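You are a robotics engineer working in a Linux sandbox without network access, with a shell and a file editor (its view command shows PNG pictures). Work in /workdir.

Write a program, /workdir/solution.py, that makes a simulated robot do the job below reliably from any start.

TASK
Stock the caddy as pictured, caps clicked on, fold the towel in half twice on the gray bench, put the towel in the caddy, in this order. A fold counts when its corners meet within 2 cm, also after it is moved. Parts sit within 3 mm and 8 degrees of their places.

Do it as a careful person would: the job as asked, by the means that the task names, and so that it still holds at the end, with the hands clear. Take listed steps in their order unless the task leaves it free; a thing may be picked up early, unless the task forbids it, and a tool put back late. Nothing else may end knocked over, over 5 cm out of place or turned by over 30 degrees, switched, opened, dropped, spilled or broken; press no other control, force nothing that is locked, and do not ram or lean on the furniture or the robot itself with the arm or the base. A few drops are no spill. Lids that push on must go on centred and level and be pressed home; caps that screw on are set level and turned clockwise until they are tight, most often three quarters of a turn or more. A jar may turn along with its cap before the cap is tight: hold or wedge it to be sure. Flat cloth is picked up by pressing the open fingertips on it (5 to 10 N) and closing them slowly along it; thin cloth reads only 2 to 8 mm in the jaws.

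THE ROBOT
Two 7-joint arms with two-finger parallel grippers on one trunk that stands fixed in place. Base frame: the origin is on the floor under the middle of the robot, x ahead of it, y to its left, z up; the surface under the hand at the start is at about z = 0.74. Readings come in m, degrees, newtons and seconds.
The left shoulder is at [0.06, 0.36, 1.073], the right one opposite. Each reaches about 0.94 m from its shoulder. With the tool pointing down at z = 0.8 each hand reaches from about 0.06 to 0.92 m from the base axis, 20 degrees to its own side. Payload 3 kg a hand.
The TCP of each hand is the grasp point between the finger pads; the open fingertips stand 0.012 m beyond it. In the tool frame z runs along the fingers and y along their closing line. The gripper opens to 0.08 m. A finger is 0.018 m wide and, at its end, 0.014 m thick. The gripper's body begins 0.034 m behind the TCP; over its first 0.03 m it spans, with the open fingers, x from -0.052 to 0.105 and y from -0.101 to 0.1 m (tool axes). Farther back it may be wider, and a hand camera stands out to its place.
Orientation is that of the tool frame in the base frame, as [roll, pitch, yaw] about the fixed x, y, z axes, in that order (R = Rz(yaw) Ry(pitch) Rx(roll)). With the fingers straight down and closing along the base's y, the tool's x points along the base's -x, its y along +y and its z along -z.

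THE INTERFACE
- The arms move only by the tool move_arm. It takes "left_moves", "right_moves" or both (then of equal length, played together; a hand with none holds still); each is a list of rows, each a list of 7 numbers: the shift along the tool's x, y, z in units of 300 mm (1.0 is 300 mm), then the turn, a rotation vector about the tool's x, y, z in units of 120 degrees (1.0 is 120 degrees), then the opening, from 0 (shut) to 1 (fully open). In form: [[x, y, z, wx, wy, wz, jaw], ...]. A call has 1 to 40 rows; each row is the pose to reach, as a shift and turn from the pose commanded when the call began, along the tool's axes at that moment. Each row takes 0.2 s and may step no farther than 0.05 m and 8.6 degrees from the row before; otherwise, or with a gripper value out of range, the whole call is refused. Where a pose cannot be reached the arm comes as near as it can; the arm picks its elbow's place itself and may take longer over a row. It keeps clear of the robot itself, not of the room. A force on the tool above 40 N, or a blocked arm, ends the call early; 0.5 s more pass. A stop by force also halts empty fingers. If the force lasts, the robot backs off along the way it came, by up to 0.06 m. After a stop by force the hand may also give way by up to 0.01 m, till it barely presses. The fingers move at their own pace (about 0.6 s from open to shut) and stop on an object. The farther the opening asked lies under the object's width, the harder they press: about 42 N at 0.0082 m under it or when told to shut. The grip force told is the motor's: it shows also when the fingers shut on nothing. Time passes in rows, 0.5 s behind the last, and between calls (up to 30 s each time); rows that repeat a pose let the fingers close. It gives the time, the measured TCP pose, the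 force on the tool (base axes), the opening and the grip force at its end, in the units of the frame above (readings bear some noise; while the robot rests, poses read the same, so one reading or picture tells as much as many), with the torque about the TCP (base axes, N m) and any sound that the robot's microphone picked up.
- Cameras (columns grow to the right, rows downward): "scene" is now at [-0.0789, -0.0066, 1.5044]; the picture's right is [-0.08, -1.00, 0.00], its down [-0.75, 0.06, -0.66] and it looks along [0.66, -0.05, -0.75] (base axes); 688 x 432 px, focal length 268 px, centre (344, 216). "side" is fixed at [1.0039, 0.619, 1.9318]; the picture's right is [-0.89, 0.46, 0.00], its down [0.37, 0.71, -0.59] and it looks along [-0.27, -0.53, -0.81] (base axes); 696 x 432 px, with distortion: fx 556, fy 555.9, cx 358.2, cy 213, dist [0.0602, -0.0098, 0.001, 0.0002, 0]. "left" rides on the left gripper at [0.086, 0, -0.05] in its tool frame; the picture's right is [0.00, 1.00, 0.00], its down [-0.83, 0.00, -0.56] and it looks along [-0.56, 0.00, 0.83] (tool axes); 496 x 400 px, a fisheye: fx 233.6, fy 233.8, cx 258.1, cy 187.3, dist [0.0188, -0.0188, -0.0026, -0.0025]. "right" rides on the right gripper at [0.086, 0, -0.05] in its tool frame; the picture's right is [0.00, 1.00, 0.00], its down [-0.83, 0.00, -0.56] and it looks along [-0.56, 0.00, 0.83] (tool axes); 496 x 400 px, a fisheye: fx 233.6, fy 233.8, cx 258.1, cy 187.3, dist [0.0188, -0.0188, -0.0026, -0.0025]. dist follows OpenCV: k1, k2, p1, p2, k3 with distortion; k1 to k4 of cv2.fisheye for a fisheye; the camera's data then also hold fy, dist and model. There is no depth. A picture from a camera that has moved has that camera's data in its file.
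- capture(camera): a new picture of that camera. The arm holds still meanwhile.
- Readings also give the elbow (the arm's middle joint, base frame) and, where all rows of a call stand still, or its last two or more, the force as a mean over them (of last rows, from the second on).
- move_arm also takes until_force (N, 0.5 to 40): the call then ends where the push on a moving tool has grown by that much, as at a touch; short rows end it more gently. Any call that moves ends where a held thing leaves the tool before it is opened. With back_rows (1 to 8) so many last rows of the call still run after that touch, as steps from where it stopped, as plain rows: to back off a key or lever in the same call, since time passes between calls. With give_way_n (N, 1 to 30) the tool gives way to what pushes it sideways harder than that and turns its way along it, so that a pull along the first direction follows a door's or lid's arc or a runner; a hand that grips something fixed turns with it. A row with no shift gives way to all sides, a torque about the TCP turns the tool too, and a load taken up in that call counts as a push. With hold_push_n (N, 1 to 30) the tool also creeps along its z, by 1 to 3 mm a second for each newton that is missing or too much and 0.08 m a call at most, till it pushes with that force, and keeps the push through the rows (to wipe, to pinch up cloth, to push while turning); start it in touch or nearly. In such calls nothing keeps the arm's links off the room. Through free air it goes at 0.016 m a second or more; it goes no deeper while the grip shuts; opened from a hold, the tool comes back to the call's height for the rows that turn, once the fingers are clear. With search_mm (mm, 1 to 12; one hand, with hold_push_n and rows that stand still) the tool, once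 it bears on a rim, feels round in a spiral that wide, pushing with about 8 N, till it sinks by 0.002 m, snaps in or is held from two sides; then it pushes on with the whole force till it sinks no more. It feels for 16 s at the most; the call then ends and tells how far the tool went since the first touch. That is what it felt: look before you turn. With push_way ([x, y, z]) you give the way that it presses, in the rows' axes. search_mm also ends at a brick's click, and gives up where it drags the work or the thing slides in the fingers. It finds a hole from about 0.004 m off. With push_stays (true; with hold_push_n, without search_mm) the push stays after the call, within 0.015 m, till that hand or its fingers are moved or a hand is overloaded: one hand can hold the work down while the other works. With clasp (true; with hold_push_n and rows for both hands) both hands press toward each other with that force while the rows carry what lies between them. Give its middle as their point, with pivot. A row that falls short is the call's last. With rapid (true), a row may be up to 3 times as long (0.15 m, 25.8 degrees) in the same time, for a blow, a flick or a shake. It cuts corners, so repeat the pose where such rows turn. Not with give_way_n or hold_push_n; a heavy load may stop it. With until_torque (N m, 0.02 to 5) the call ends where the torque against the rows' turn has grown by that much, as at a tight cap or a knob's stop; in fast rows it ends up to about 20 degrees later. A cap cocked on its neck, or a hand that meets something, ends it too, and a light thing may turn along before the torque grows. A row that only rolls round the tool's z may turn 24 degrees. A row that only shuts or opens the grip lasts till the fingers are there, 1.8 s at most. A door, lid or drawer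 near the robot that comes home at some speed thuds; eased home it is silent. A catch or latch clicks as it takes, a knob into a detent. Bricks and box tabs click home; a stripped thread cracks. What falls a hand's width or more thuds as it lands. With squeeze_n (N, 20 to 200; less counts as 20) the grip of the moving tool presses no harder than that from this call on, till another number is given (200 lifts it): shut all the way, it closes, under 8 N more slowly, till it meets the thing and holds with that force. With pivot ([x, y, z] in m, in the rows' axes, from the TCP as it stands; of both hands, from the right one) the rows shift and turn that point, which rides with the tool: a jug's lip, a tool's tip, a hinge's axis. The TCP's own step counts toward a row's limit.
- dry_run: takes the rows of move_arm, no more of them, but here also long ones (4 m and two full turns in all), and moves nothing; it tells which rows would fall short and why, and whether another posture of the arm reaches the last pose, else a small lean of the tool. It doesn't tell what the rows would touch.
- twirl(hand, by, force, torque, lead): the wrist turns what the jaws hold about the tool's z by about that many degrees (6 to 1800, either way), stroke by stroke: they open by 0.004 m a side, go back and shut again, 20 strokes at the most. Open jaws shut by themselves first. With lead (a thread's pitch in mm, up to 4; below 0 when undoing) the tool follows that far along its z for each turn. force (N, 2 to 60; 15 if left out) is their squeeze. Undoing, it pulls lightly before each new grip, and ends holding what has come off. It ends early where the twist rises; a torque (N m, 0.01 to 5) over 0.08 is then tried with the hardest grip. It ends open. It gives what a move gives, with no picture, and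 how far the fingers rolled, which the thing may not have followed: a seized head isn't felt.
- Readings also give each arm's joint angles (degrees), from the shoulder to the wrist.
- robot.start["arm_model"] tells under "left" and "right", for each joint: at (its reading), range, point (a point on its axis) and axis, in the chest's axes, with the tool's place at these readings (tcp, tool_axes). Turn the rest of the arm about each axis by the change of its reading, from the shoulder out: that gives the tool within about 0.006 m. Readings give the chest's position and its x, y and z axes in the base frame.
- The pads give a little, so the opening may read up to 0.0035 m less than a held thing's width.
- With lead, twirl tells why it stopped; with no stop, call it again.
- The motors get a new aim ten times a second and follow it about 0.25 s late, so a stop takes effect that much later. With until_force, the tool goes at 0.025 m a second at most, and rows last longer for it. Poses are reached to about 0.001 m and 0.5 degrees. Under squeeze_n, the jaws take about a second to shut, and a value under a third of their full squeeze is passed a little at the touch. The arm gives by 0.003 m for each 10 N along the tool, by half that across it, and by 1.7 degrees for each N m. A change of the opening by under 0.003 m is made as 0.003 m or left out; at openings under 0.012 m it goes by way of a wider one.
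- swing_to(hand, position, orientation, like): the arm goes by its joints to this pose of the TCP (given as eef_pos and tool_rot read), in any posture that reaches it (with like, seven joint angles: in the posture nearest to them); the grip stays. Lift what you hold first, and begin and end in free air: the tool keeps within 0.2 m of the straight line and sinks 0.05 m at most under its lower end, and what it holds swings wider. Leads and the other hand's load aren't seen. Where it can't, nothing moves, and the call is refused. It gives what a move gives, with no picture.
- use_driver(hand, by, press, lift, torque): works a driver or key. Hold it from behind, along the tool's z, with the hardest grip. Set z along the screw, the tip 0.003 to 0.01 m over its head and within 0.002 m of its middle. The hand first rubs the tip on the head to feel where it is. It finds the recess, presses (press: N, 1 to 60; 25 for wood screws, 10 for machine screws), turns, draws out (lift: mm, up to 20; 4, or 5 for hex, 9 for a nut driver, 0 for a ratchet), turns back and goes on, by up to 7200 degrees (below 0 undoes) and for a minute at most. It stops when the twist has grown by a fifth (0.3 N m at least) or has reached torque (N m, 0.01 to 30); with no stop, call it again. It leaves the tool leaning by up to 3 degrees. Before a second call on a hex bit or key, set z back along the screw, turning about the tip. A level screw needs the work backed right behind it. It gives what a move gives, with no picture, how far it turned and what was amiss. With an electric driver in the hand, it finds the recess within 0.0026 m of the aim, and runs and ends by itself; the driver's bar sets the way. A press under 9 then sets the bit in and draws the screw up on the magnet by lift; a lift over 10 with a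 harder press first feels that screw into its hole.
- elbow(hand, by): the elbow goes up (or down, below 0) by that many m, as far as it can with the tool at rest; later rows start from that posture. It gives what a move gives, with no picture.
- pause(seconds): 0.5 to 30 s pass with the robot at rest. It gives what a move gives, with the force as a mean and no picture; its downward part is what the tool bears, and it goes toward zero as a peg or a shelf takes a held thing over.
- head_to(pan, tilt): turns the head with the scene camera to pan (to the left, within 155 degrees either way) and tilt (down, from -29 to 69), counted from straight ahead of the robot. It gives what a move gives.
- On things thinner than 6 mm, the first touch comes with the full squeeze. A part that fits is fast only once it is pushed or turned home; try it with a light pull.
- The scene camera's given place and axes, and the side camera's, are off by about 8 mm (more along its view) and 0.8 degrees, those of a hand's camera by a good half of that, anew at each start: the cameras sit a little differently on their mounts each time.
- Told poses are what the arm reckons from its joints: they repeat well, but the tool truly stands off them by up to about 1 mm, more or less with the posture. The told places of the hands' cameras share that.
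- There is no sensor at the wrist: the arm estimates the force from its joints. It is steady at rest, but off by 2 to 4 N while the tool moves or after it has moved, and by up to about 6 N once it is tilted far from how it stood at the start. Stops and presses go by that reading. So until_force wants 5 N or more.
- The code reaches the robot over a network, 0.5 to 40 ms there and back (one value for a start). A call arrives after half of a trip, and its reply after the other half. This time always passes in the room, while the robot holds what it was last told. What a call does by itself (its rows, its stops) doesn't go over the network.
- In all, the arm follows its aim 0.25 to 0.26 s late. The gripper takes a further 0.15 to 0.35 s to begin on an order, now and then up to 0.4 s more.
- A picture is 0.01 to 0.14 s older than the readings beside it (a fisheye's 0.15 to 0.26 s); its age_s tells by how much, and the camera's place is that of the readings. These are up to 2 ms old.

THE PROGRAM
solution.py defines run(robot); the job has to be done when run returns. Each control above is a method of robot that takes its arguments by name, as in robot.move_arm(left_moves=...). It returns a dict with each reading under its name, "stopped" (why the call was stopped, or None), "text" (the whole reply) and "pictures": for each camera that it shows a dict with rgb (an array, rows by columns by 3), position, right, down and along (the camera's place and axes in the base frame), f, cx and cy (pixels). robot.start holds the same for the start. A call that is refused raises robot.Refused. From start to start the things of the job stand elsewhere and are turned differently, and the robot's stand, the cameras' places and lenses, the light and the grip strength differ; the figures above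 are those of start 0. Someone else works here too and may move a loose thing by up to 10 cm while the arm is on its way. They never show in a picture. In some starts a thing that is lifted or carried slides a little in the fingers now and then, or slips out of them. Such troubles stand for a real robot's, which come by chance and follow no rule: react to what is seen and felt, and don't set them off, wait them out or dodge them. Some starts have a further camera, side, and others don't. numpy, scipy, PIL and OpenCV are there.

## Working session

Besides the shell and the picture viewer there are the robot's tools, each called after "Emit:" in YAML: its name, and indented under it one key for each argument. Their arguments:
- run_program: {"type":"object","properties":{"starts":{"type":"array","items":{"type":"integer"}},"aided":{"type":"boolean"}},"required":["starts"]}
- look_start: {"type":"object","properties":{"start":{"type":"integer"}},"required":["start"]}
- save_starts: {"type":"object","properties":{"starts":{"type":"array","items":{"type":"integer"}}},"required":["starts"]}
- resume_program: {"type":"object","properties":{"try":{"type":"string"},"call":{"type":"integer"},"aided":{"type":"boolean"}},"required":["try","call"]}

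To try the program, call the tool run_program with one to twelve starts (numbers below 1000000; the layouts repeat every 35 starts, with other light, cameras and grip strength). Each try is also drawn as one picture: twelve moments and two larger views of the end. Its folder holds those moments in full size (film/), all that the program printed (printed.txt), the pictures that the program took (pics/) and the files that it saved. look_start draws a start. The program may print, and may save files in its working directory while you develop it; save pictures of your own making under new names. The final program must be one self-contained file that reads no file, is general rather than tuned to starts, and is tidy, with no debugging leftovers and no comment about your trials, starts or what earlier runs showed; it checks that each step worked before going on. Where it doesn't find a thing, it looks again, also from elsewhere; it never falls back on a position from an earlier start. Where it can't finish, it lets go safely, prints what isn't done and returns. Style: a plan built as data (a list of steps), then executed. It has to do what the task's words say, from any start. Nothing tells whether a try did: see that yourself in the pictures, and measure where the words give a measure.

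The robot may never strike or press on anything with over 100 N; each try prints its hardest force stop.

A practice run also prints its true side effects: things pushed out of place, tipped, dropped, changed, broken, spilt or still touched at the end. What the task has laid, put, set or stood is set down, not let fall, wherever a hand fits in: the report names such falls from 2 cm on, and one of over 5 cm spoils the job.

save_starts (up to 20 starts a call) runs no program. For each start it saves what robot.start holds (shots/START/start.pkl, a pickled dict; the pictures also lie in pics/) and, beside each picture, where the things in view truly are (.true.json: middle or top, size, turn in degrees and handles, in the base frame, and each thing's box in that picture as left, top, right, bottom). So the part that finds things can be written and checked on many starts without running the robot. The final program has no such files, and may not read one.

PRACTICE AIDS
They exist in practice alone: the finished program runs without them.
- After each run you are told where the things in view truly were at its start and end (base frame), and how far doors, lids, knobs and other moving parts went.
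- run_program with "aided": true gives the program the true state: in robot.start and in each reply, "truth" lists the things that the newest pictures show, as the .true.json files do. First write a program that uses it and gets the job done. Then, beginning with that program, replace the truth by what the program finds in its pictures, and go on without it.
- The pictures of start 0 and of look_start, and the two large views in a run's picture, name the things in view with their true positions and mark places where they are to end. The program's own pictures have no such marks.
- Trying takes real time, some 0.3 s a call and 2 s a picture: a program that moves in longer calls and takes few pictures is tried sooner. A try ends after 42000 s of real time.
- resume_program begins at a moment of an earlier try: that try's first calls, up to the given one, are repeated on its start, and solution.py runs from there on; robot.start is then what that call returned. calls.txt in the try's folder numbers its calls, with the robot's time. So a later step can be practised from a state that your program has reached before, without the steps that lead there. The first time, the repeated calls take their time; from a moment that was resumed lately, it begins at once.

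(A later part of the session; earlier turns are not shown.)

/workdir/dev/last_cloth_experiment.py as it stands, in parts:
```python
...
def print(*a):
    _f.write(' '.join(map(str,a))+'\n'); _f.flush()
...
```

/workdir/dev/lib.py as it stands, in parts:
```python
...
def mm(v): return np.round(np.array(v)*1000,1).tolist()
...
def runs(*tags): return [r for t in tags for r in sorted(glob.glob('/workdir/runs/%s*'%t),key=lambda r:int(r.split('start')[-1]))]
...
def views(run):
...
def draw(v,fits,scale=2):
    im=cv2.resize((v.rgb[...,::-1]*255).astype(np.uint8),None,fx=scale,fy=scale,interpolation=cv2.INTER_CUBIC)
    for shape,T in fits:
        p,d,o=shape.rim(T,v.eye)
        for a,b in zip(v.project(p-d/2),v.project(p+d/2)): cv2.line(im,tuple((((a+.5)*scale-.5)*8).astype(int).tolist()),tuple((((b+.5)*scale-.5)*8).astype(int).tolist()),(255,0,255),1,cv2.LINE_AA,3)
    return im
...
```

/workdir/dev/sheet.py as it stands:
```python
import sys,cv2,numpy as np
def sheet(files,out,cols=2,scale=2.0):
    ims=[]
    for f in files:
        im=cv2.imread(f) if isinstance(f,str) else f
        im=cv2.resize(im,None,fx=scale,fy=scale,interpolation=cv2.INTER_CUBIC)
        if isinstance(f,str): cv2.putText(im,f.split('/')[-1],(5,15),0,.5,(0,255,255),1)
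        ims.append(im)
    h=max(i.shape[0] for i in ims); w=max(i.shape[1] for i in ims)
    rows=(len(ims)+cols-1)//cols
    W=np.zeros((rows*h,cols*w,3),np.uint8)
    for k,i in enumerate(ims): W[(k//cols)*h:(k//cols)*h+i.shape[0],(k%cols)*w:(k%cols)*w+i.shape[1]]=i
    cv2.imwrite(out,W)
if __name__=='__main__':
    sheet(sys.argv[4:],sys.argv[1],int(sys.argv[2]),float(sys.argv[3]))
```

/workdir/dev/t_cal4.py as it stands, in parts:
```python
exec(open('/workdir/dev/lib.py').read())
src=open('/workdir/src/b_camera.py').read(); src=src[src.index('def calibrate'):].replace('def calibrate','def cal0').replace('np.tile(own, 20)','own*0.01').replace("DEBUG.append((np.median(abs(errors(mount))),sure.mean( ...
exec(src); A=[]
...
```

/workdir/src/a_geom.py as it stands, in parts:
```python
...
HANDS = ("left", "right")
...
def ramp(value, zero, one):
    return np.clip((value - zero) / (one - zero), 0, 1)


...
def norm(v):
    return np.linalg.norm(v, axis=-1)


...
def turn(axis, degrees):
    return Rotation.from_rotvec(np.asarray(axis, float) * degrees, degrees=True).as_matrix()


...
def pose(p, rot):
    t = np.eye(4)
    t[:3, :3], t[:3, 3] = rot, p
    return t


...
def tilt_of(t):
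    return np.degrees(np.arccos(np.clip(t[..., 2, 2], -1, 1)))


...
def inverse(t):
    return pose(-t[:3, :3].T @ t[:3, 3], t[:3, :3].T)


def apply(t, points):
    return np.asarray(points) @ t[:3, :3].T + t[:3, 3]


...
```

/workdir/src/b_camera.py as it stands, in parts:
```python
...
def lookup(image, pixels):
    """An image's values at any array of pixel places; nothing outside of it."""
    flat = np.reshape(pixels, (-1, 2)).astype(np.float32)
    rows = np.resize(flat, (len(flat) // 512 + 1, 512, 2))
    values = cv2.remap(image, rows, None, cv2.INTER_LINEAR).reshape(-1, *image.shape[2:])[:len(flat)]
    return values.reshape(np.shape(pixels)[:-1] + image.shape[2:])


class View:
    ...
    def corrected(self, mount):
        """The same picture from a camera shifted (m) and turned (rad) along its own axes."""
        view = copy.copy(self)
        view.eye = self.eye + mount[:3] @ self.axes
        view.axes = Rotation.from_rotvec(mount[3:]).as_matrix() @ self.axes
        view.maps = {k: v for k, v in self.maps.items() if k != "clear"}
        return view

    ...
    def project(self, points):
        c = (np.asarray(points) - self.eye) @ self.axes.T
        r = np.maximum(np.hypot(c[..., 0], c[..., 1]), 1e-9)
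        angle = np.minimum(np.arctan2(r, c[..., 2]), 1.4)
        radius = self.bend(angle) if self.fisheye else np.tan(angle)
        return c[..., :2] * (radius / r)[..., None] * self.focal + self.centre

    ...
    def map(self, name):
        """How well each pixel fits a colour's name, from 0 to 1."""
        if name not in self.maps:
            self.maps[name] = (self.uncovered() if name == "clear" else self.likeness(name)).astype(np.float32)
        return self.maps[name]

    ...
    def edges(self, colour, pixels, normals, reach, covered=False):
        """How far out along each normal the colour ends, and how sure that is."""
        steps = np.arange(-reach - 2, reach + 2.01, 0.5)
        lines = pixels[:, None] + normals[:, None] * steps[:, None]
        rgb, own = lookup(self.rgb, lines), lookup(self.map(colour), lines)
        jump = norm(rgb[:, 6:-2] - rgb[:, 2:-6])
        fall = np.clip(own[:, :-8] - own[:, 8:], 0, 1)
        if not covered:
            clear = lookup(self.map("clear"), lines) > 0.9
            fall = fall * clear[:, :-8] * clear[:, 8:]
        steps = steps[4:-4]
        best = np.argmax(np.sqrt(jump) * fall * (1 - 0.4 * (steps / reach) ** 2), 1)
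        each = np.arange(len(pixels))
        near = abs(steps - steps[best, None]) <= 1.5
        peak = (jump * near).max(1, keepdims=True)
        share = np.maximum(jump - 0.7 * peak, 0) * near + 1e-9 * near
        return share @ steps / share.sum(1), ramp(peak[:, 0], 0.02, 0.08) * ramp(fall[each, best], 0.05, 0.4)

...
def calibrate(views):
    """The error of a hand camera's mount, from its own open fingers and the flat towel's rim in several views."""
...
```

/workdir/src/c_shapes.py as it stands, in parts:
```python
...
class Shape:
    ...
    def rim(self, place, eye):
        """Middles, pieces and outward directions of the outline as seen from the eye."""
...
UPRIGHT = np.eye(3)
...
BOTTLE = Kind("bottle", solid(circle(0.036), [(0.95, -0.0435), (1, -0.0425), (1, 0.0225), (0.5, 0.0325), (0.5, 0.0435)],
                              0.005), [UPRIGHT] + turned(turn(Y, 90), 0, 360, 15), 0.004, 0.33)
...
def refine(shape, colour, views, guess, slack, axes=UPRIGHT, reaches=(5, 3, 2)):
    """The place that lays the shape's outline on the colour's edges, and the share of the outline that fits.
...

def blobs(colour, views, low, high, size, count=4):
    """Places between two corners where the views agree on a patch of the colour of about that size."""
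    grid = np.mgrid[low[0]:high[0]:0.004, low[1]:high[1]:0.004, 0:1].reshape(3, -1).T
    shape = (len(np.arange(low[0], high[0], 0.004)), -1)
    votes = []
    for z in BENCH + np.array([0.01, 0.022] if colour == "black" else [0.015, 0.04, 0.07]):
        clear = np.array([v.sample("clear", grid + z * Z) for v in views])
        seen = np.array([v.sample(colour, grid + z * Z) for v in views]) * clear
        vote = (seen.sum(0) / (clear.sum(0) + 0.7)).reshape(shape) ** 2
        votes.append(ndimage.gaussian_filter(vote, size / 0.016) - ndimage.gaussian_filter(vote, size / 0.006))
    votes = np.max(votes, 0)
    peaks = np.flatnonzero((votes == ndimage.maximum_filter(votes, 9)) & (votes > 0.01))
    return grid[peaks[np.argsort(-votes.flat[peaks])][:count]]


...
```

```bash
cd /workdir; cat dev/spy.py dev/mk2.sh dev/logs.sh dev/lib.py dev/pics.py dev/tr.py; ls runs | tail -20; ls runs/043_start2
```

```text
# ---- dev harness
import pickle, time, traceback, os, builtins, sys
np.set_printoptions(precision=4,suppress=True,linewidth=200)
_f=open('log.txt','w')
def log(*a):
    _f.write(' '.join(map(str,a))+'\n'); _f.flush()
def mm(v): return np.round(np.array(v)*1000,1).tolist()
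def start_no():
    try: return int(os.getcwd().split('start')[-1].split('_')[0])
    except Exception: return -1
def _strip(r):
    r=dict(r)
    if r.get('pictures'): r['pictures']={k:{**{a:b for a,b in p.items() if a!='rgb'},'png':cv2.imencode('.png',np.asarray(p['rgb']))[1]} for k,p in r['pictures'].items()}
    return r
class Spy:
    def __init__(s,robot):
        s.r=robot; s.start=robot.start; s.Refused=robot.Refused; s.calls=[('start',{},_strip(robot.start))]; s.truth=robot.start.get('truth')
    def __getattr__(s,name):
        def f(**kw):
            try: r=getattr(s.r,name)(**kw)
            except s.Refused as e:
                s.calls.append((name,kw,str(e))); log('  #%d REFUSED'%(len(s.calls)-1),name,str(e)[:200]); raise
            s.calls.append((name,kw,_strip(r)))
            if r.get('truth'): s.truth=r['truth']
            ex=[l for l in r['text'].split('\n') if l and not l.startswith(('time','left_','right_','chest','head','truth')) and 'joints allow' not in l and 'stops so far' not in l] if name not in('capture',) else []
            if ex: log('  #%d t%.0f'%(len(s.calls)-1,r.get('time',0)),name,' | '.join(ex)[:260])
            return r
        return f
    def save(s): pickle.dump(s.calls,open('calls.pkl','wb'))
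TRUE={'polish bottle':'polish bottle','cleaner bottle':'cleaner bottle','red block':'red buffing block','blue block':'blue buffing block','first cap':'black bottle cap','second cap':'black bottle cap','caddy':'caddy','board':'care goods board','tub':'towel tub','towel':'towel'}
SPY=[]
def truth_of(name,p):
    T=[t for t in (SPY[0].truth or []) if t['name']==TRUE[name] and 'centre' in t]
    return min(T,key=lambda t:norm(np.array(t['centre'])-p)) if T else None
def err(name,P):
    if P is None: return name+' None'
    t=truth_of(name,P[:3,3])
    if t is None: return name+' (no truth)'
    return '%s e%s t%.0f/%s'%(name,str(mm(P[:3,3]-t['centre'])).replace(' ',''),tilt_of(P),t.get('tilt'))+(' y%.0f'%wrap(bearing(P[:3,0])-t['yaw']+90) if 'bottle' in name and tilt_of(P)<20 else '')
_refine=refine; LAST=[]
def refine(shape,colour,views,guess,slack,*a,**k):
    P,q=_refine(shape,colour,views,guess,slack,*a,**k); LAST[:]=[P,q,guess]
    caller=sys._getframe(1).f_code.co_name
    if caller in('pick','look_at_grip','insert','check_stock','press_cap'):
        name={'yellow':'polish bottle','green':'cleaner bottle','red':'red block','blue':'blue block','black':'first cap','white':'caddy'}[colour]
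        log('    #%d'%(len(SPY[0].calls)-1),caller,'q%.2f'%q,'d'+str(mm(P[:3,3]-guess[:3,3])).replace(' ',''),'%.1f°'%angle_between(P,guess),err(name,P))
    return P,q
def after(cls,name,fn):
    f=getattr(cls,name)
    def g(self,*a,**k):
        r=f(self,*a,**k); fn(self,r,*a,**k); return r
    setattr(cls,name,g)
def now(j): return '#%d t%.0f'%(len(SPY[0].calls)-1,j.body.reply['time'])
after(Lookout,'survey',lambda j,r:log(now(j),'SURVEY',' | '.join(err(t.name,t.place)+('±%d'%t.doubt if t.kind is BOTTLE else '') for t in j.scene.goods+[j.scene.caddy,j.scene.tub])))
after(Lookout,'look_around',lambda j,r,t,h:log(now(j),'  around',err(t.name,t.place),'±%d'%t.doubt))
after(Stocker,'next_carry',lambda j,r,t,s:log(now(j),'PLAN',r[0].thing.name,r[0].hand,'LAST' if r[1] else 'stage','lean %.0f>%.0f'%(180-tilt_of(r[0].thing.place@r[0].reach),180-tilt_of(r[0].goal@r[0].grasp)),'goal tilt %.0f'%tilt_of(r[0].goal),'open %.0f'%((r[0].opening-r[0].width)*1000),'at',mm(r[0].grasp[:3,3])))
after(Stocker,'let_go',lambda j,r:log(now(j),'  let go'))
#!/bin/bash
# builds solution.py from src + dev harness + stdin (def trial(robot))
cd /workdir; cat src/*.py dev/spy.py > solution.py; cat >> solution.py
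cat >> solution.py <<'F'
def run(robot):
    spy=Spy(robot); SPY.append(spy); t=time.process_time()
    try: trial(spy)
    except Exception: log(traceback.format_exc()[-900:])
    log('END calls',len(spy.calls),'cpu %.0f'%(time.process_time()-t)); spy.save()
F
python -c "import ast;ast.parse(open('/workdir/solution.py').read())"
#!/bin/bash
for d in /workdir/runs/$1*; do echo "== $(basename $d)"; grep -v '^  File\|^    \^\|^Traceback' $d/log.txt | cut -c1-${2:-250}; done
import sys,json,glob,pickle,os,time
sys.path.insert(0,'/workdir/dev')
exec(compile(''.join(open(f).read() for f in sorted(glob.glob('/workdir/src/*.py'))),'/workdir/dev/all.py','exec'))
open('/workdir/dev/all.py','w').write(''.join(open(f).read() for f in sorted(glob.glob('/workdir/src/*.py'))))
from sheet import sheet
np.set_printoptions(precision=4,suppress=True,linewidth=200)
def mm(v): return np.round(np.array(v)*1000,1).tolist()
def load(f):
    d=json.load(open(f[:-4]+'.json')); d['rgb']=cv2.imread(f)[...,::-1].copy(); return View(d)
def top(v,c,u,z,half=(.2,.2),res=.001):
    "rectified: picture up = u"
    e=np.cross(u,Z); a=np.arange(half[0],-half[0],-res); b=np.arange(-half[1],half[1],res)
    P=at_height(c,z)+a[:,None,None]*u+b[None,:,None]*e
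    return v.sample(P)[...,::-1].copy()
def runs(*tags): return [r for t in tags for r in sorted(glob.glob('/workdir/runs/%s*'%t),key=lambda r:int(r.split('start')[-1]))]
def calls(run):
    C=pickle.load(open(run+'/calls.pkl','rb'))
    for n,kw,r in C:
        if isinstance(r,dict):
            for p in (r.get('pictures') or {}).values(): p['rgb']=cv2.imdecode(p['png'],1)
    return C
def views(run):
    "all hand views of a run (with .no, .truth) and the calls"
    C=calls(run); out=[]; last=C[0][2]
    for i,(n,kw,r) in enumerate(C):
        if not isinstance(r,dict): continue
        if 'left_eef_pos' in r: last=r
        if n=='capture' and kw['camera'] in HANDS:
            h=kw['camera']
            T=pose(last[h+'_eef_pos'],Rotation.from_euler('xyz',last[h+'_tool_rot'],degrees=True).as_matrix())
            v=View(r['pictures'][h],h,T,last[h+'_gripper_width']); v.no=i; v.truth=r.get('truth'); out.append(v)
    return out,C
def truths(C):
    seen={}
    for n,kw,r in C:
        if isinstance(r,dict):
            for t in r.get('truth') or []:
                if 'centre' in t: seen.setdefault((t['name'],tuple(np.round(t['centre'],2)) if 'cap' in t['name'] else 0),t)
    return list(seen.values())
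def draw(v,fits,scale=2):
    im=cv2.resize((v.rgb[...,::-1]*255).astype(np.uint8),None,fx=scale,fy=scale,interpolation=cv2.INTER_CUBIC)
    for shape,T in fits:
        p,d,o=shape.rim(T,v.eye)
        for a,b in zip(v.project(p-d/2),v.project(p+d/2)): cv2.line(im,tuple((((a+.5)*scale-.5)*8).astype(int).tolist()),tuple((((b+.5)*scale-.5)*8).astype(int).tolist()),(255,0,255),1,cv2.LINE_AA,3)
    return im
NAMES={'polish bottle':(BOTTLE,'yellow'),'cleaner bottle':(BOTTLE,'green'),'red buffing block':(BLOCK,'red'),'blue buffing block':(BLOCK,'blue'),'black bottle cap':(CAP,'black')}
import sys,pickle,glob,cv2
sys.path.insert(0,'/workdir/dev')
from sheet import sheet
cols,scale=int(sys.argv[1]),float(sys.argv[2]); ims=[]
for a in sys.argv[3:]:
    tag,st,nos=a.split('/'); run=glob.glob('/workdir/runs/%s*start%s'%(tag,st))[0]; C=pickle.load(open(run+'/calls.pkl','rb'))
    if '-' in nos: lo,hi=map(int,nos.split('-')); N=[i for i in range(lo,min(hi+1,len(C))) if C[i][0]=='capture']
    else: N=map(int,nos.split(','))
    for i in N:
        for p in C[i][2]['pictures'].values():
            im=cv2.imdecode(p['png'],1)[...,::-1].copy(); cv2.putText(im,'%s#%d'%(st,i),(3,14),0,.5,(0,255,255),1); ims.append(im)
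sheet(ims,'/workdir/dev/a.png',cols,scale)
import sys,pickle,numpy as np,glob
np.set_printoptions(precision=4,suppress=True,linewidth=220)
run=glob.glob('/workdir/runs/%s*start%s'%tuple(sys.argv[1].split('/')))[0]
C=pickle.load(open(run+'/calls.pkl','rb')); a,b=map(int,sys.argv[2:4]); name=sys.argv[4] if len(sys.argv)>4 else None
for i,(n,kw,r) in enumerate(C):
    if not a<=i<=b: continue
    if not isinstance(r,dict): print(i,n,r); continue
    hs=[h for h in('left','right') if h+'_moves' in kw]
    o={k:v for k,v in kw.items() if not k.endswith('moves')}
    s=''
    for h in hs: s+=' %s n%d %s %s F%s w%.4f g%.0f'%(h[0],len(kw[h+'_moves']),r[h+'_eef_pos'],r[h+'_tool_rot'],r[h+'_force'],r[h+'_gripper_width'],r[h+'_gripper_force'])
    if n=='capture' and name: s+=' '.join(str((t['centre'],t['yaw'],t['tilt'])) for t in r.get('truth') or [] if name in t['name'] and 'centre' in t and 'yaw' in t)
    print(i,'t%.1f'%r.get('time',0),n if n!='move_arm' else '',o or '',s.replace(', ',','),(r.get('stopped') or '')[:70])
039_start67
039_start69
039_start70
039_start77
040_start102
040_start104
040_start79
040_start94
040_start95
040_start99
041_start33
042_start2
042_start4
042_start5
043_start10
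043_start13
043_start17
043_start2
043_start39
043_start4
calls.pkl
calls.txt
film
film.png
log.txt
pics
printed.txt
solution.py
```

```bash
cd /workdir; dev/logs.sh 042 220; python dev/tr.py 043/2 34 46 bottle; tail -60 runs/043_start2/solution.py
```

```text
== 042_start2
#31 t34 SURVEY polish bottle e[-0.3,0.6,0.2] t0/0 y16±25 | cleaner bottle e[-0.6,0.5,0.2] t0/0 y-1±2 | first cap e[0.2,0.7,0.0] t0/0 | second cap e[-0.2,0.8,0.0] t0/0 | red block e[-0.6,0.7,-0.5] t0/0 | blue block e[0.1,
#31 t34 PLAN polish bottle right stage lean 0>0 goal tilt 0 open 22 at [0.0, 0.0, 16.5]
    #35 pick q0.68 d[0.6,-0.5,-0.0] 2.0° polish bottle e[0.2,0.1,0.2] t0/0 y18
  #40 t66 move_arm stops so far: 1, the hardest at 84 N | stopped in row 16 (right hand): the force on the tool passed its limit at 84 N (the readings are from after the stop); the commanded pose is now the measured one
back (most recent call last):
    try: trial(spy)
         ~~~~~^^^^^
    j.stock(name,on)
    ~~~~~~~^^^^^^^^^
    self.set_down(carry)
    ~~~~~~~~~~~~~^^^^^^^
    self.go({hand: shifted(tool, 0.025 * Z)})
    ~~~~~~~^^^^^^^^^^^^^^^^^^^^^^^^^^^^^^^^^^
    self.body.travel(goals, max(self.scene.headroom(path, self.held) for path in paths), jaw)
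    ~~~~~~~~~~~~~~~~^^^^^^^^^^^^^^^^^^^^^^^^^^^^^^^^^^^^^^^^^^^^^^^^^^^^^^^^^^^^^^^^^^^^^^^^^
    raise Trouble(stopped)
<run_path>.Trouble: stopped in row 16 (right hand): the force on the tool passed its limit at 84 N (the readings are from after the stop); the commanded pose is now the measured one

END calls 41 cpu 12
== 042_start4
#31 t33 SURVEY polish bottle e[-0.9,1.8,0.2] t0/0 y2±4 | cleaner bottle e[-1.1,2.1,0.2] t0/0 y10±30 | first cap e[-1.4,2.1,0.0] t0/0 | second cap e[-1.4,2.0,0.0] t0/0 | red block e[-0.9,1.7,-0.5] t0/0 | blue block e[-0.4
#31 t33 PLAN polish bottle right LAST lean 0>0 goal tilt 0 open 22 at [0.0, 0.0, 16.5]
    #35 pick q0.51 d[1.2,-1.5,-0.0] 1.2° polish bottle e[0.3,0.2,0.2] t0/0 y1
    #42 look_at_grip q0.24 d[9.1,2.3,-1.8] 7.5° polish bottle e[9.0,2.0,-2.3] t8/2 y0
    #42 insert q0.92 d[-0.1,-0.7,-0.2] 0.2° caddy e[-1.3,-0.4,0.4] t0/0
    #45 look_at_grip q0.24 d[5.3,1.1,-3.4] 3.9° polish bottle e[4.8,1.1,-4.0] t4/1 y1
    #45 insert q0.87 d[0.7,-0.2,-0.0] 0.1° caddy e[-0.6,-0.5,0.4] t0/0
#49 t72   let go
#49 t72 PLAN cleaner bottle right stage lean 0>0 goal tilt 0 open 22 at [0.0, 0.0, 16.5]
    #52 pick q0.44 d[1.5,-1.7,-0.0] 2.0° cleaner bottle e[0.4,0.3,0.2] t0/0 y12
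  #55 t83 move_arm stops so far: 1, the hardest at 40 N | stopped in row 1 (right hand): the force on the tool passed its limit at 40 N (the readings are from after the stop); the commanded pose is now the measured one
  #56 t84 move_arm stops so far: 1, the hardest at 40 N | stopped in row 3 (right hand): the held thing left the tool; the commanded pose is now the measured one
  #57 t87 move_arm stops so far: 1, the hardest at 40 N
  #58 t88 pause stops so far: 1, the hardest at 40 N
    #59 look_at_grip q0.32 d[3.2,12.5,-9.5] 11.7° cleaner bottle e[3.1,12.4,-0.7] t12/1 y12
  #60 t89 move_arm stops so far: 1, the hardest at 40 N
  #61 t91 move_arm stops so far: 1, the hardest at 40 N
  #62 t92 move_arm stops so far: 1, the hardest at 40 N
  #63 t93 move_arm stops so far: 1, the hardest at 40 N
#63 t93   let go
  #64 t96 move_arm stops so far: 1, the hardest at 40 N
  #65 t97 pause stops so far: 1, the hardest at 40 N
  #67 t101 move_arm stops so far: 1, the hardest at 40 N
  #68 t102 pause stops so far: 1, the hardest at 40 N
  #70 t109 move_arm stops so far: 1, the hardest at 40 N
  #71 t110 pause stops so far: 1, the hardest at 40 N
    try: trial(spy)
         ~~~~~^^^^^
    j.stock(name,on)
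    ~~~~~~~^^^^^^^^^
    self.set_down(carry)
    ~~~~~~~~~~~~~^^^^^^^
    self.look_around(carry.thing, hand)
    ~~~~~~~~~~~~~~~~^^^^^^^^^^^^^^^^^^^
    r=f(self,*a,**k); fn(self,r,*a,**k); return r
    raise Trouble(f"the {thing.name} is not where it was")
<run_path>.Trouble: the cleaner bottle is not where it was

END calls 73 cpu 11
== 042_start5
#31 t33 SURVEY polish bottle e[1.1,1.5,0.0] t90/90±0 | cleaner bottle e[1.1,0.9,0.0] t90/90±0 | first cap e[-0.3,0.6,-0.3] t0/0 | second cap e[0.9,0.4,-0.3] t0/0 | red block e[0.6,0.2,-0.7] t90/88 | blue block e[1.6,0.6,
#31 t33 PLAN polish bottle left stage lean 50>40 goal tilt 0 open 22 at [0.0, 0.0, 16.5]
    #35 pick q0.61 d[0.2,-2.4,-0.1] 0.5° polish bottle e[1.3,-0.9,-0.1] t90/90
    #42 look_at_grip q0.22 d[1.7,-9.5,4.6] 4.7° polish bottle e[1.6,-10.0,4.2] t4/1 y152
#46 t72   let go
#52 t81   around polish bottle e[-1.0,0.1,1.1] t5/0 y-110 ±0
#52 t81 PLAN polish bottle right LAST lean 5>0 goal tilt 0 open 22 at [0.0, 0.0, 16.5]
    #56 pick q0.48 d[0.6,-1.4,-0.0] 4.5° polish bottle e[-0.4,-1.3,1.0] t5/0 y-105
  #61 t102 move_arm stopped in row 5 (right hand): the held thing left the tool; the commanded pose is now the measured one
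run
    try: trial(spy)
         ~~~~~^^^^^
    j.stock(name,on)
    ~~~~~~~^^^^^^^^^
    self.insert(carry, bottle)
    ~~~~~~~~~~~^^^^^^^^^^^^^^^
    self.go({hand: at_least(aim(depth + 0.02), 0.855 + thing.kind.lift(UPRIGHT) + carry.grasp[2, 3])})
    ~~~~~~~^^^^^^^^^^^^^^^^^^^^^^^^^^^^^^^^^^^^^^^^^^^^^^^^^^^^^^^^^^^^^^^^^^^^^^^^^^^^^^^^^^^^^^^^^^^
    self.body.travel(goals, max(self.scene.headroom(path, self.held) for path in paths), jaw)
    ~~~~~~~~~~~~~~~~^^^^^^^^^^^^^^^^^^^^^^^^^^^^^^^^^^^^^^^^^^^^^^^^^^^^^^^^^^^^^^^^^^^^^^^^^
    raise Trouble(stopped)
<run_path>.Trouble: stopped in row 5 (right hand): the held thing left the tool; the commanded pose is now the measured one

END calls 62 cpu 13
34 t54.1    l n2 [0.4649,0.0933,0.8865] [-179.9,-0.2,90.1] F[2.0,0.8,-0.6] w0.0564 g0 
35 t0.0 capture {'camera': 'left'} ([0.542,0.203,0.795],128.0,0) ([0.465,0.093,0.795],-19.0,0) ([0.411,0.057,0.748],-31.0,0) ([0.638,0.056,0.748],-152.0,0) 
36 t55.7    l n5 [0.4653,0.0923,0.8877] [-179.9,0.1,89.7] F[0.3,-0.4,-2.2] w0.0564 g0 
37 t59.5  {'until_force': 9}  l n4 [0.4651,0.0935,0.8063] [-179.8,0.1,90.2] F[1.2,1.7,-1.2] w0.0564 g0 
38 t60.9  {'squeeze_n': 20}  l n1 [0.4647,0.0926,0.8077] [179.7,0.2,89.8] F[1.3,-0.1,-0.9] w0.0399 g0 
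39 t62.1    l n3 [0.4649,0.093,0.8281] [179.7,0.1,89.8] F[2.7,0.9,-1.9] w0.0348 g20 
40 t0.0 capture {'camera': 'left'} ([0.542,0.203,0.795],128.0,0) ([0.465,0.093,0.816],-19.0,1) ([0.411,0.057,0.748],-31.0,0) ([0.638,0.056,0.748],-152.0,0) 
41 t63.7    l n12 [0.4656,0.0046,0.8861] [-179.9,-0.4,90.0] F[1.2,-0.2,-0.3] w0.0219 g0 stopped in row 5 (left hand): the held thing left the tool; the comman
42 t0.0 capture {'camera': 'left'} ([0.542,0.203,0.795],128.0,0) ([0.495,0.141,0.77],-25.0,90) ([0.411,0.057,0.748],-31.0,0) ([0.638,0.056,0.748],-152.0,0) 
43 t69.1  {'until_force': 5}  l n4 [0.4644,0.0932,0.8044] [-179.8,0.2,90.0] F[-1.1,2.1,-1.9] w0.0000 g27 
44 t70.5    l n1 [0.4644,0.0931,0.8044] [-179.8,0.2,90.0] F[-1.0,2.1,-1.9] w0.0558 g0 
45 t71.4    l n2 [0.4648,0.093,0.884] [-179.8,0.2,90.0] F[3.0,0.9,-0.9] w0.0558 g0 
46 t0.0 capture {'camera': 'left'} ([0.542,0.203,0.795],128.0,0) ([0.495,0.141,0.77],-25.0,90) ([0.411,0.057,0.748],-31.0,0) ([0.638,0.056,0.748],-152.0,0) 
            s.calls.append((name,kw,_strip(r)))
            if r.get('truth'): s.truth=r['truth']
            ex=[l for l in r['text'].split('\n') if l and not l.startswith(('time','left_','right_','chest','head','truth')) and 'joints allow' not in l and 'stops so far' not in l] if name not in('capture',) else []
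            if ex: log('  #%d t%.0f'%(len(s.calls)-1,r.get('time',0)),name,' | '.join(ex)[:260])
            return r
        return f
    def save(s): pickle.dump(s.calls,open('calls.pkl','wb'))
TRUE={'polish bottle':'polish bottle','cleaner bottle':'cleaner bottle','red block':'red buffing block','blue block':'blue buffing block','first cap':'black bottle cap','second cap':'black bottle cap','caddy':'caddy','board':'care goods board','tub':'towel tub','towel':'towel'}
SPY=[]
def truth_of(name,p):
    T=[t for t in (SPY[0].truth or []) if t['name']==TRUE[name] and 'centre' in t]
    return min(T,key=lambda t:norm(np.array(t['centre'])-p)) if T else None
def err(name,P):
    if P is None: return name+' None'
    t=truth_of(name,P[:3,3])
    if t is None: return name+' (no truth)'
    return '%s e%s t%.0f/%s'%(name,str(mm(P[:3,3]-t['centre'])).replace(' ',''),tilt_of(P),t.get('tilt'))+(' y%.0f'%wrap(bearing(P[:3,0])-t['yaw']+90) if 'bottle' in name and tilt_of(P)<20 else '')
_refine=refine; LAST=[]
def refine(shape,colour,views,guess,slack,*a,**k):
    P,q=_refine(shape,colour,views,guess,slack,*a,**k); LAST[:]=[P,q,guess]
    caller=sys._getframe(1).f_code.co_name
    if caller in('pick','look_at_grip','insert','check_stock','press_cap'):
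        name={'yellow':'polish bottle','green':'cleaner bottle','red':'red block','blue':'blue block','black':'first cap','white':'caddy'}[colour]
        log('    #%d'%(len(SPY[0].calls)-1),caller,'q%.2f'%q,'d'+str(mm(P[:3,3]-guess[:3,3])).replace(' ',''),'%.1f°'%angle_between(P,guess),err(name,P))
    return P,q
def after(cls,name,fn):
    f=getattr(cls,name)
    def g(self,*a,**k):
        r=f(self,*a,**k); fn(self,r,*a,**k); return r
    setattr(cls,name,g)
def now(j): return '#%d t%.0f'%(len(SPY[0].calls)-1,j.body.reply['time'])
after(Lookout,'survey',lambda j,r:log(now(j),'SURVEY',' | '.join(err(t.name,t.place)+('±%d'%t.doubt if t.kind is BOTTLE else '') for t in j.scene.goods+[j.scene.caddy,j.scene.tub])))
after(Lookout,'look_around',lambda j,r,t,h:log(now(j),'  around',err(t.name,t.place),'±%d'%t.doubt))
after(Stocker,'next_carry',lambda j,r,t,s:log(now(j),'PLAN',r[0].thing.name,r[0].hand,'LAST' if r[1] else 'stage','lean %.0f>%.0f'%(180-tilt_of(r[0].thing.place@r[0].reach),180-tilt_of(r[0].goal@r[0].grasp)),'goal tilt %.0f'%tilt_of(r[0].goal),'open %.0f'%((r[0].opening-r[0].width)*1000),'at',mm(r[0].grasp[:3,3])))
after(Stocker,'let_go',lambda j,r:log(now(j),'  let go'))
def trial(r):
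    b=Body(r); h='left'
    def true(name):
        return [t for t in r.capture(camera=h)['truth'] if t['name']==name][0]
    T=r.capture(camera='scene')['truth']; name='cleaner bottle'
    t=[t for t in T if t['name']==name][0]; p=np.array(t['centre']); p0=p.copy()
    b.travel({'right':pose((.38,-.5,1.05),down(60))})
    V=[(.0165,200),(.012,200),(.012,20),(.0165,20),(.012,200),(.012,20),(.0165,200),(.012,30)]
    k=start_no()%4; V=V[k:]+V[:k]
    for hh,sq in V:
        G=pose(p+hh*Z,down(-90))
        b.travel({h:shifted(G,.08*Z)},.9,.056)
        b.move({h:G},until_force=9); st=b.move({h:G},jaw=0,squeeze_n=sq); w0=b.width(h); g=b.reply[h+'_gripper_force']
        st2=b.shift([h],.02*Z,step=.01); w1=b.width(h); t1=true(name); d1=b.tcp(h)[:3,3]-t1['centre']
        st3=b.move({h:[shifted(G,.08*Z),shifted(G,.08*Z-.15*Y),shifted(G,.08*Z),shifted(G,.05*Z)]}); t2=true(name); d2=b.tcp(h)[:3,3]-t2['centre']
        log('R',hh,sq,'g',g,'w',w0,w1,b.width(h),mm(d1),t1['tilt'],mm(d2),t2['tilt'],[s[-70:-40] for s in (st,st2,st3) if s])
        if b.width(h)<.01: break
        b.move({h:shifted(G,-.003*Z)},until_force=5); b.move({h:b.tcp(h)},jaw=.056); b.shift([h],.08*Z)
        t=true(name); p=np.array(t['centre'])
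        if t['tilt']>5: break
def run(robot):
    spy=Spy(robot); SPY.append(spy); t=time.process_time()
    try: trial(spy)
    except Exception: log(traceback.format_exc()[-900:])
    log('END calls',len(spy.calls),'cpu %.0f'%(time.process_time()-t)); spy.save()
```

```bash
cd /workdir; python dev/tr.py 042/4 49 60 cleaner; python dev/tr.py 042/2 33 41 polish;  python dev/tr.py 042/5 54 62 polish; python dev/pics.py 3 1 042/4/42,45,52,59 042/5/42,56
```

```text
49 t71.8    r n5 [0.4283,-0.4624,0.8745] [179.6,0.3,-165.3] F[0.0,-0.5,-0.2] w0.0460 g0 
50 t76.6    r n17 [0.6372,0.0768,0.9106] [179.9,-0.2,-95.9] F[-0.2,-1.3,1.8] w0.0580 g0 
51 t77.7 pause {'seconds': 0.5}  
52 t0.0 capture {'camera': 'right'} ([0.641,0.073,0.795],-121.0,0) 
53 t78.7    r n2 [0.642,0.0735,0.8768] [179.8,0.2,-94.2] F[-0.7,0.7,3.0] w0.0580 g0 
54 t81.8  {'until_force': 9}  r n3 [0.6406,0.0736,0.8117] [179.8,0.2,-94.2] F[-1.1,-0.5,2.2] w0.0580 g0 
55 t82.9    r n1 [0.6418,0.0722,0.8122] [179.8,0.2,-94.6] F[-0.4,-0.7,1.3] w0.0338 g38 stopped in row 1 (right hand): the force on the tool passed its limit 
56 t83.9    r n3 [0.6415,0.0723,0.8291] [179.8,0.2,-94.6] F[-0.3,0.4,-1.4] w0.0335 g38 stopped in row 3 (right hand): the held thing left the tool; the comma
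57 t87.2    r n14 [0.4699,-0.1297,0.8272] [-179.9,0.0,-99.9] F[0.2,-0.6,1.1] w0.0335 g38 
58 t88.2 pause {'seconds': 0.5}  
59 t0.0 capture {'camera': 'right'} ([0.47,-0.13,0.802],-127.0,1) 
60 t89.3    r n2 [0.4703,-0.13,0.818] [179.9,-11.9,-100.0] F[-1.2,-0.1,0.9] w0.0335 g38 
33 t53.2    r n20 [0.5399,0.2038,0.9115] [179.9,0.1,-80.9] F[0.2,-0.5,-0.3] w0.0580 g0 
34 t54.2 pause {'seconds': 0.5}  
35 t0.0 capture {'camera': 'right'} ([0.542,0.203,0.795],128.0,0) 
36 t55.2    r n2 [0.5421,0.204,0.8771] [-179.8,-0.2,-78.8] F[0.3,-1.1,-1.5] w0.0580 g0 
37 t58.4  {'until_force': 9}  r n3 [0.5423,0.2025,0.8111] [-179.8,-0.2,-78.9] F[0.3,0.4,-0.8] w0.0580 g0 
38 t60.0    r n1 [0.5425,0.2029,0.8116] [179.9,-0.1,-78.8] F[0.9,-0.4,-2.3] w0.0337 g42 
39 t61.9    r n3 [0.5436,0.2038,0.8402] [-179.7,0.2,-78.9] F[0.7,-2.5,11.3] w0.0172 g42 
40 t65.9    r n16 [0.4925,-0.1098,0.8289] [179.7,-0.3,-99.9] F[2.7,0.4,1.3] w0.0172 g43 stopped in row 16 (right hand): the force on the tool passed its limit
54 t92.4    r n23 [0.4759,-0.1436,0.9005] [179.9,5.2,32.3] F[0.5,0.0,-1.1] w0.0581 g0 
55 t93.5 pause {'seconds': 0.5}  
56 t0.0 capture {'camera': 'right'} ([0.47,-0.15,0.784],-143.0,0) 
57 t94.5    r n2 [0.4755,-0.147,0.8669] [-180.0,5.2,36.6] F[2.1,0.0,0.1] w0.0581 g0 
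58 t97.6  {'until_force': 9}  r n3 [0.4705,-0.1504,0.8008] [-180.0,5.3,36.6] F[-1.3,-0.1,0.4] w0.0581 g0 
59 t99.2    r n1 [0.471,-0.1501,0.8017] [179.7,4.9,36.5] F[1.5,0.4,-2.6] w0.0343 g29 
60 t100.4    r n3 [0.4712,-0.1505,0.8214] [179.7,4.9,36.5] F[0.1,-0.3,-1.3] w0.0339 g29 
61 t101.7    r n29 [0.4665,-0.1808,0.8533] [178.8,4.6,13.1] F[0.4,1.3,-2.3] w0.0000 g23 stopped in row 5 (right hand): the held thing left the tool; the comma
```

View /workdir/dev/a.png

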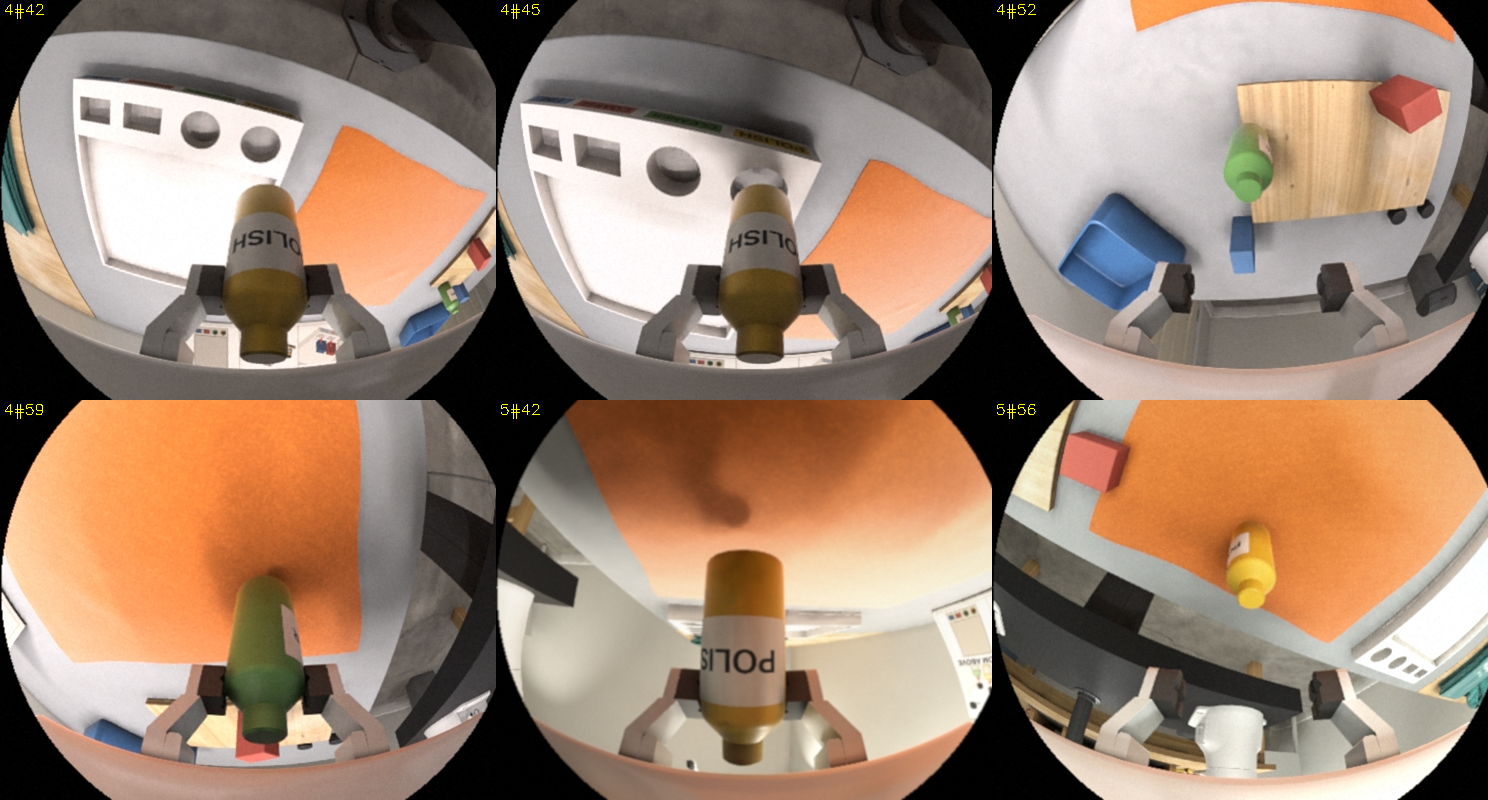

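```bash
cd /workdir; python - <<'E'
import re
p='src/b_camera.py'; s=open(p).read()
s=s.replace('''        """How far out along each normal the colour ends, and how sure that is."""
        steps = np.arange(-reach - 2, reach + 2.01, 0.5)
        lines = pixels[:, None] + normals[:, None] * steps[:, None]
        rgb, own = lookup(self.rgb, lines), lookup(self.map(colour), lines)
        jump = norm(rgb[:, 6:-2] - rgb[:, 2:-6])
        fall = np.clip(own[:, :-8] - own[:, 8:], 0, 1)
''','''        """How far out along each normal the colour ends (with None, any colour), and how sure that is."""
        steps = np.arange(-reach - 2, reach + 2.01, 0.5)
        lines = pixels[:, None] + normals[:, None] * steps[:, None]
        rgb = lookup(self.rgb, lines)
        jump = norm(rgb[:, 6:-2] - rgb[:, 2:-6])
        fall = np.ones_like(jump)
        if colour:
            own = lookup(self.map(colour), lines)
            fall = np.clip(own[:, :-8] - own[:, 8:], 0, 1)
''')
open(p,'w').write(s)
p='src/c_shapes.py'; s=open(p).read()
s=s.replace('''def blobs(colour''','''def in_fingers(shape, view, guess):
    """The place of a held thing, which may have slid and turned between the pads, and the share of it that fits."""
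    grip = inverse(view.tool)
    points, pieces, outs = shape.rim(guess, view.eye)
    pairs = np.array([apply(grip, points + side * 0.0006 * outs) for side in (-1, 1)])
    slides = np.mgrid[-0.014:0.0141:0.001, 0:1, -0.008:0.0181:0.001].reshape(3, -1).T
    swings = np.arange(-30, 31, 2.5)
    shade, scores = np.sqrt(view.rgb), []
    for swing in swings:
        pixels = view.project(apply(view.tool, (pairs @ turn(Y, swing).T)[:, None] + slides[:, None]))
        weights = lookup(view.map("clear"), pixels[1]) * norm(pieces) / norm(pieces).sum()
        found = np.sum(ramp(norm(lookup(shade, pixels[0]) - lookup(shade, pixels[1])), 0.02, 0.12) * weights, 1)
        scores.append(found / (weights.sum(1) + 0.1) - 4 * norm(slides) - abs(swing) / 400)
    swing, slide = np.unravel_index(np.argmax(scores), np.shape(scores))
    place = view.tool @ pose(slides[slide], turn(Y, swings[swing])) @ grip @ guess
    return refine(shape, None, [view], place, (0.001, 0.0003, 0.001, 0.5, 1.5, 0.5), view.tool[:3, :3], (3, 2))


def blobs(colour''')
open(p,'w').write(s)
E
cat > dev/t_hand.py <<'E'
exec(open('/workdir/dev/lib.py').read())
def mounts(V):
    return {h:calibrate([v for v in V if v.hand==h][:6]) for h in HANDS}
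ims=[]; rng=np.random.default_rng(0)
for run in runs('042'):
    V,C=views(run); M=None
    for v in V:
        if not .03<v.opening<.04: continue
        M=M or mounts(V); v=v.corrected(M[v.hand])
        t=min([t for t in v.truth if t['name'].endswith('bottle')],key=lambda t:norm(t['centre']-v.tool[:3,3]))
        T=pose(t['centre'],UPRIGHT)
        for k in range(4):
            G=v.tool@pose(rng.uniform(-1,1,3)*[.005,0,.006]*(k>0),turn(Y,rng.uniform(-12,12)*(k>0)))@inverse(v.tool)@T
            t0=time.time(); P,q=in_fingers(BOTTLE.shape,v,G)
            print(run[-2:],v.no,'q%.2f'%q,mm((P[:3,3]-T[:3,3])@v.tool[:3,:3]),'%.1f/%d'%(tilt_of(P),t['tilt']),'%.2fs'%(time.time()-t0))
        ims.append(draw(v,[(BOTTLE.shape,P)])[250:780,330:730,::-1])
sheet(ims,'dev/a.png',4,1)
E
python dev/t_hand.py
```

```text
t4 42 q0.77 [-1.6, -0.3, -0.2] 2.1/2 0.27s
t4 42 q0.78 [-2.1, -0.3, -0.0] 2.8/2 0.26s
t4 42 q0.77 [-1.4, -0.3, -0.3] 1.9/2 0.28s
t4 42 q0.77 [-1.2, -0.4, -0.4] 1.7/2 0.28s
t4 45 q0.84 [-1.8, 0.3, 0.3] 3.1/1 0.29s
t4 45 q0.85 [-1.9, 0.3, 0.4] 3.2/1 0.28s
t4 45 q0.85 [-2.1, 0.3, 0.4] 3.4/1 0.27s
t4 45 q0.84 [-1.8, 0.3, 0.3] 3.1/1 0.28s
t4 59 q0.76 [-2.8, -0.3, 0.0] 3.4/1 0.27s
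t4 59 q0.75 [-2.7, -0.3, -0.0] 3.1/1 0.31s
t4 59 q0.76 [-2.9, -0.3, 0.1] 3.5/1 0.28s
t4 59 q0.75 [-2.8, -0.3, 0.0] 3.4/1 0.27s
t5 42 q0.77 [-0.2, -0.3, 0.6] 3.2/1 0.28s
t5 42 q0.78 [-0.1, -0.3, 0.6] 3.7/1 0.29s
t5 42 q0.76 [-0.2, -0.3, 0.5] 3.0/1 0.30s
t5 42 q0.75 [-0.2, -0.3, 0.5] 3.0/1 0.30s
```

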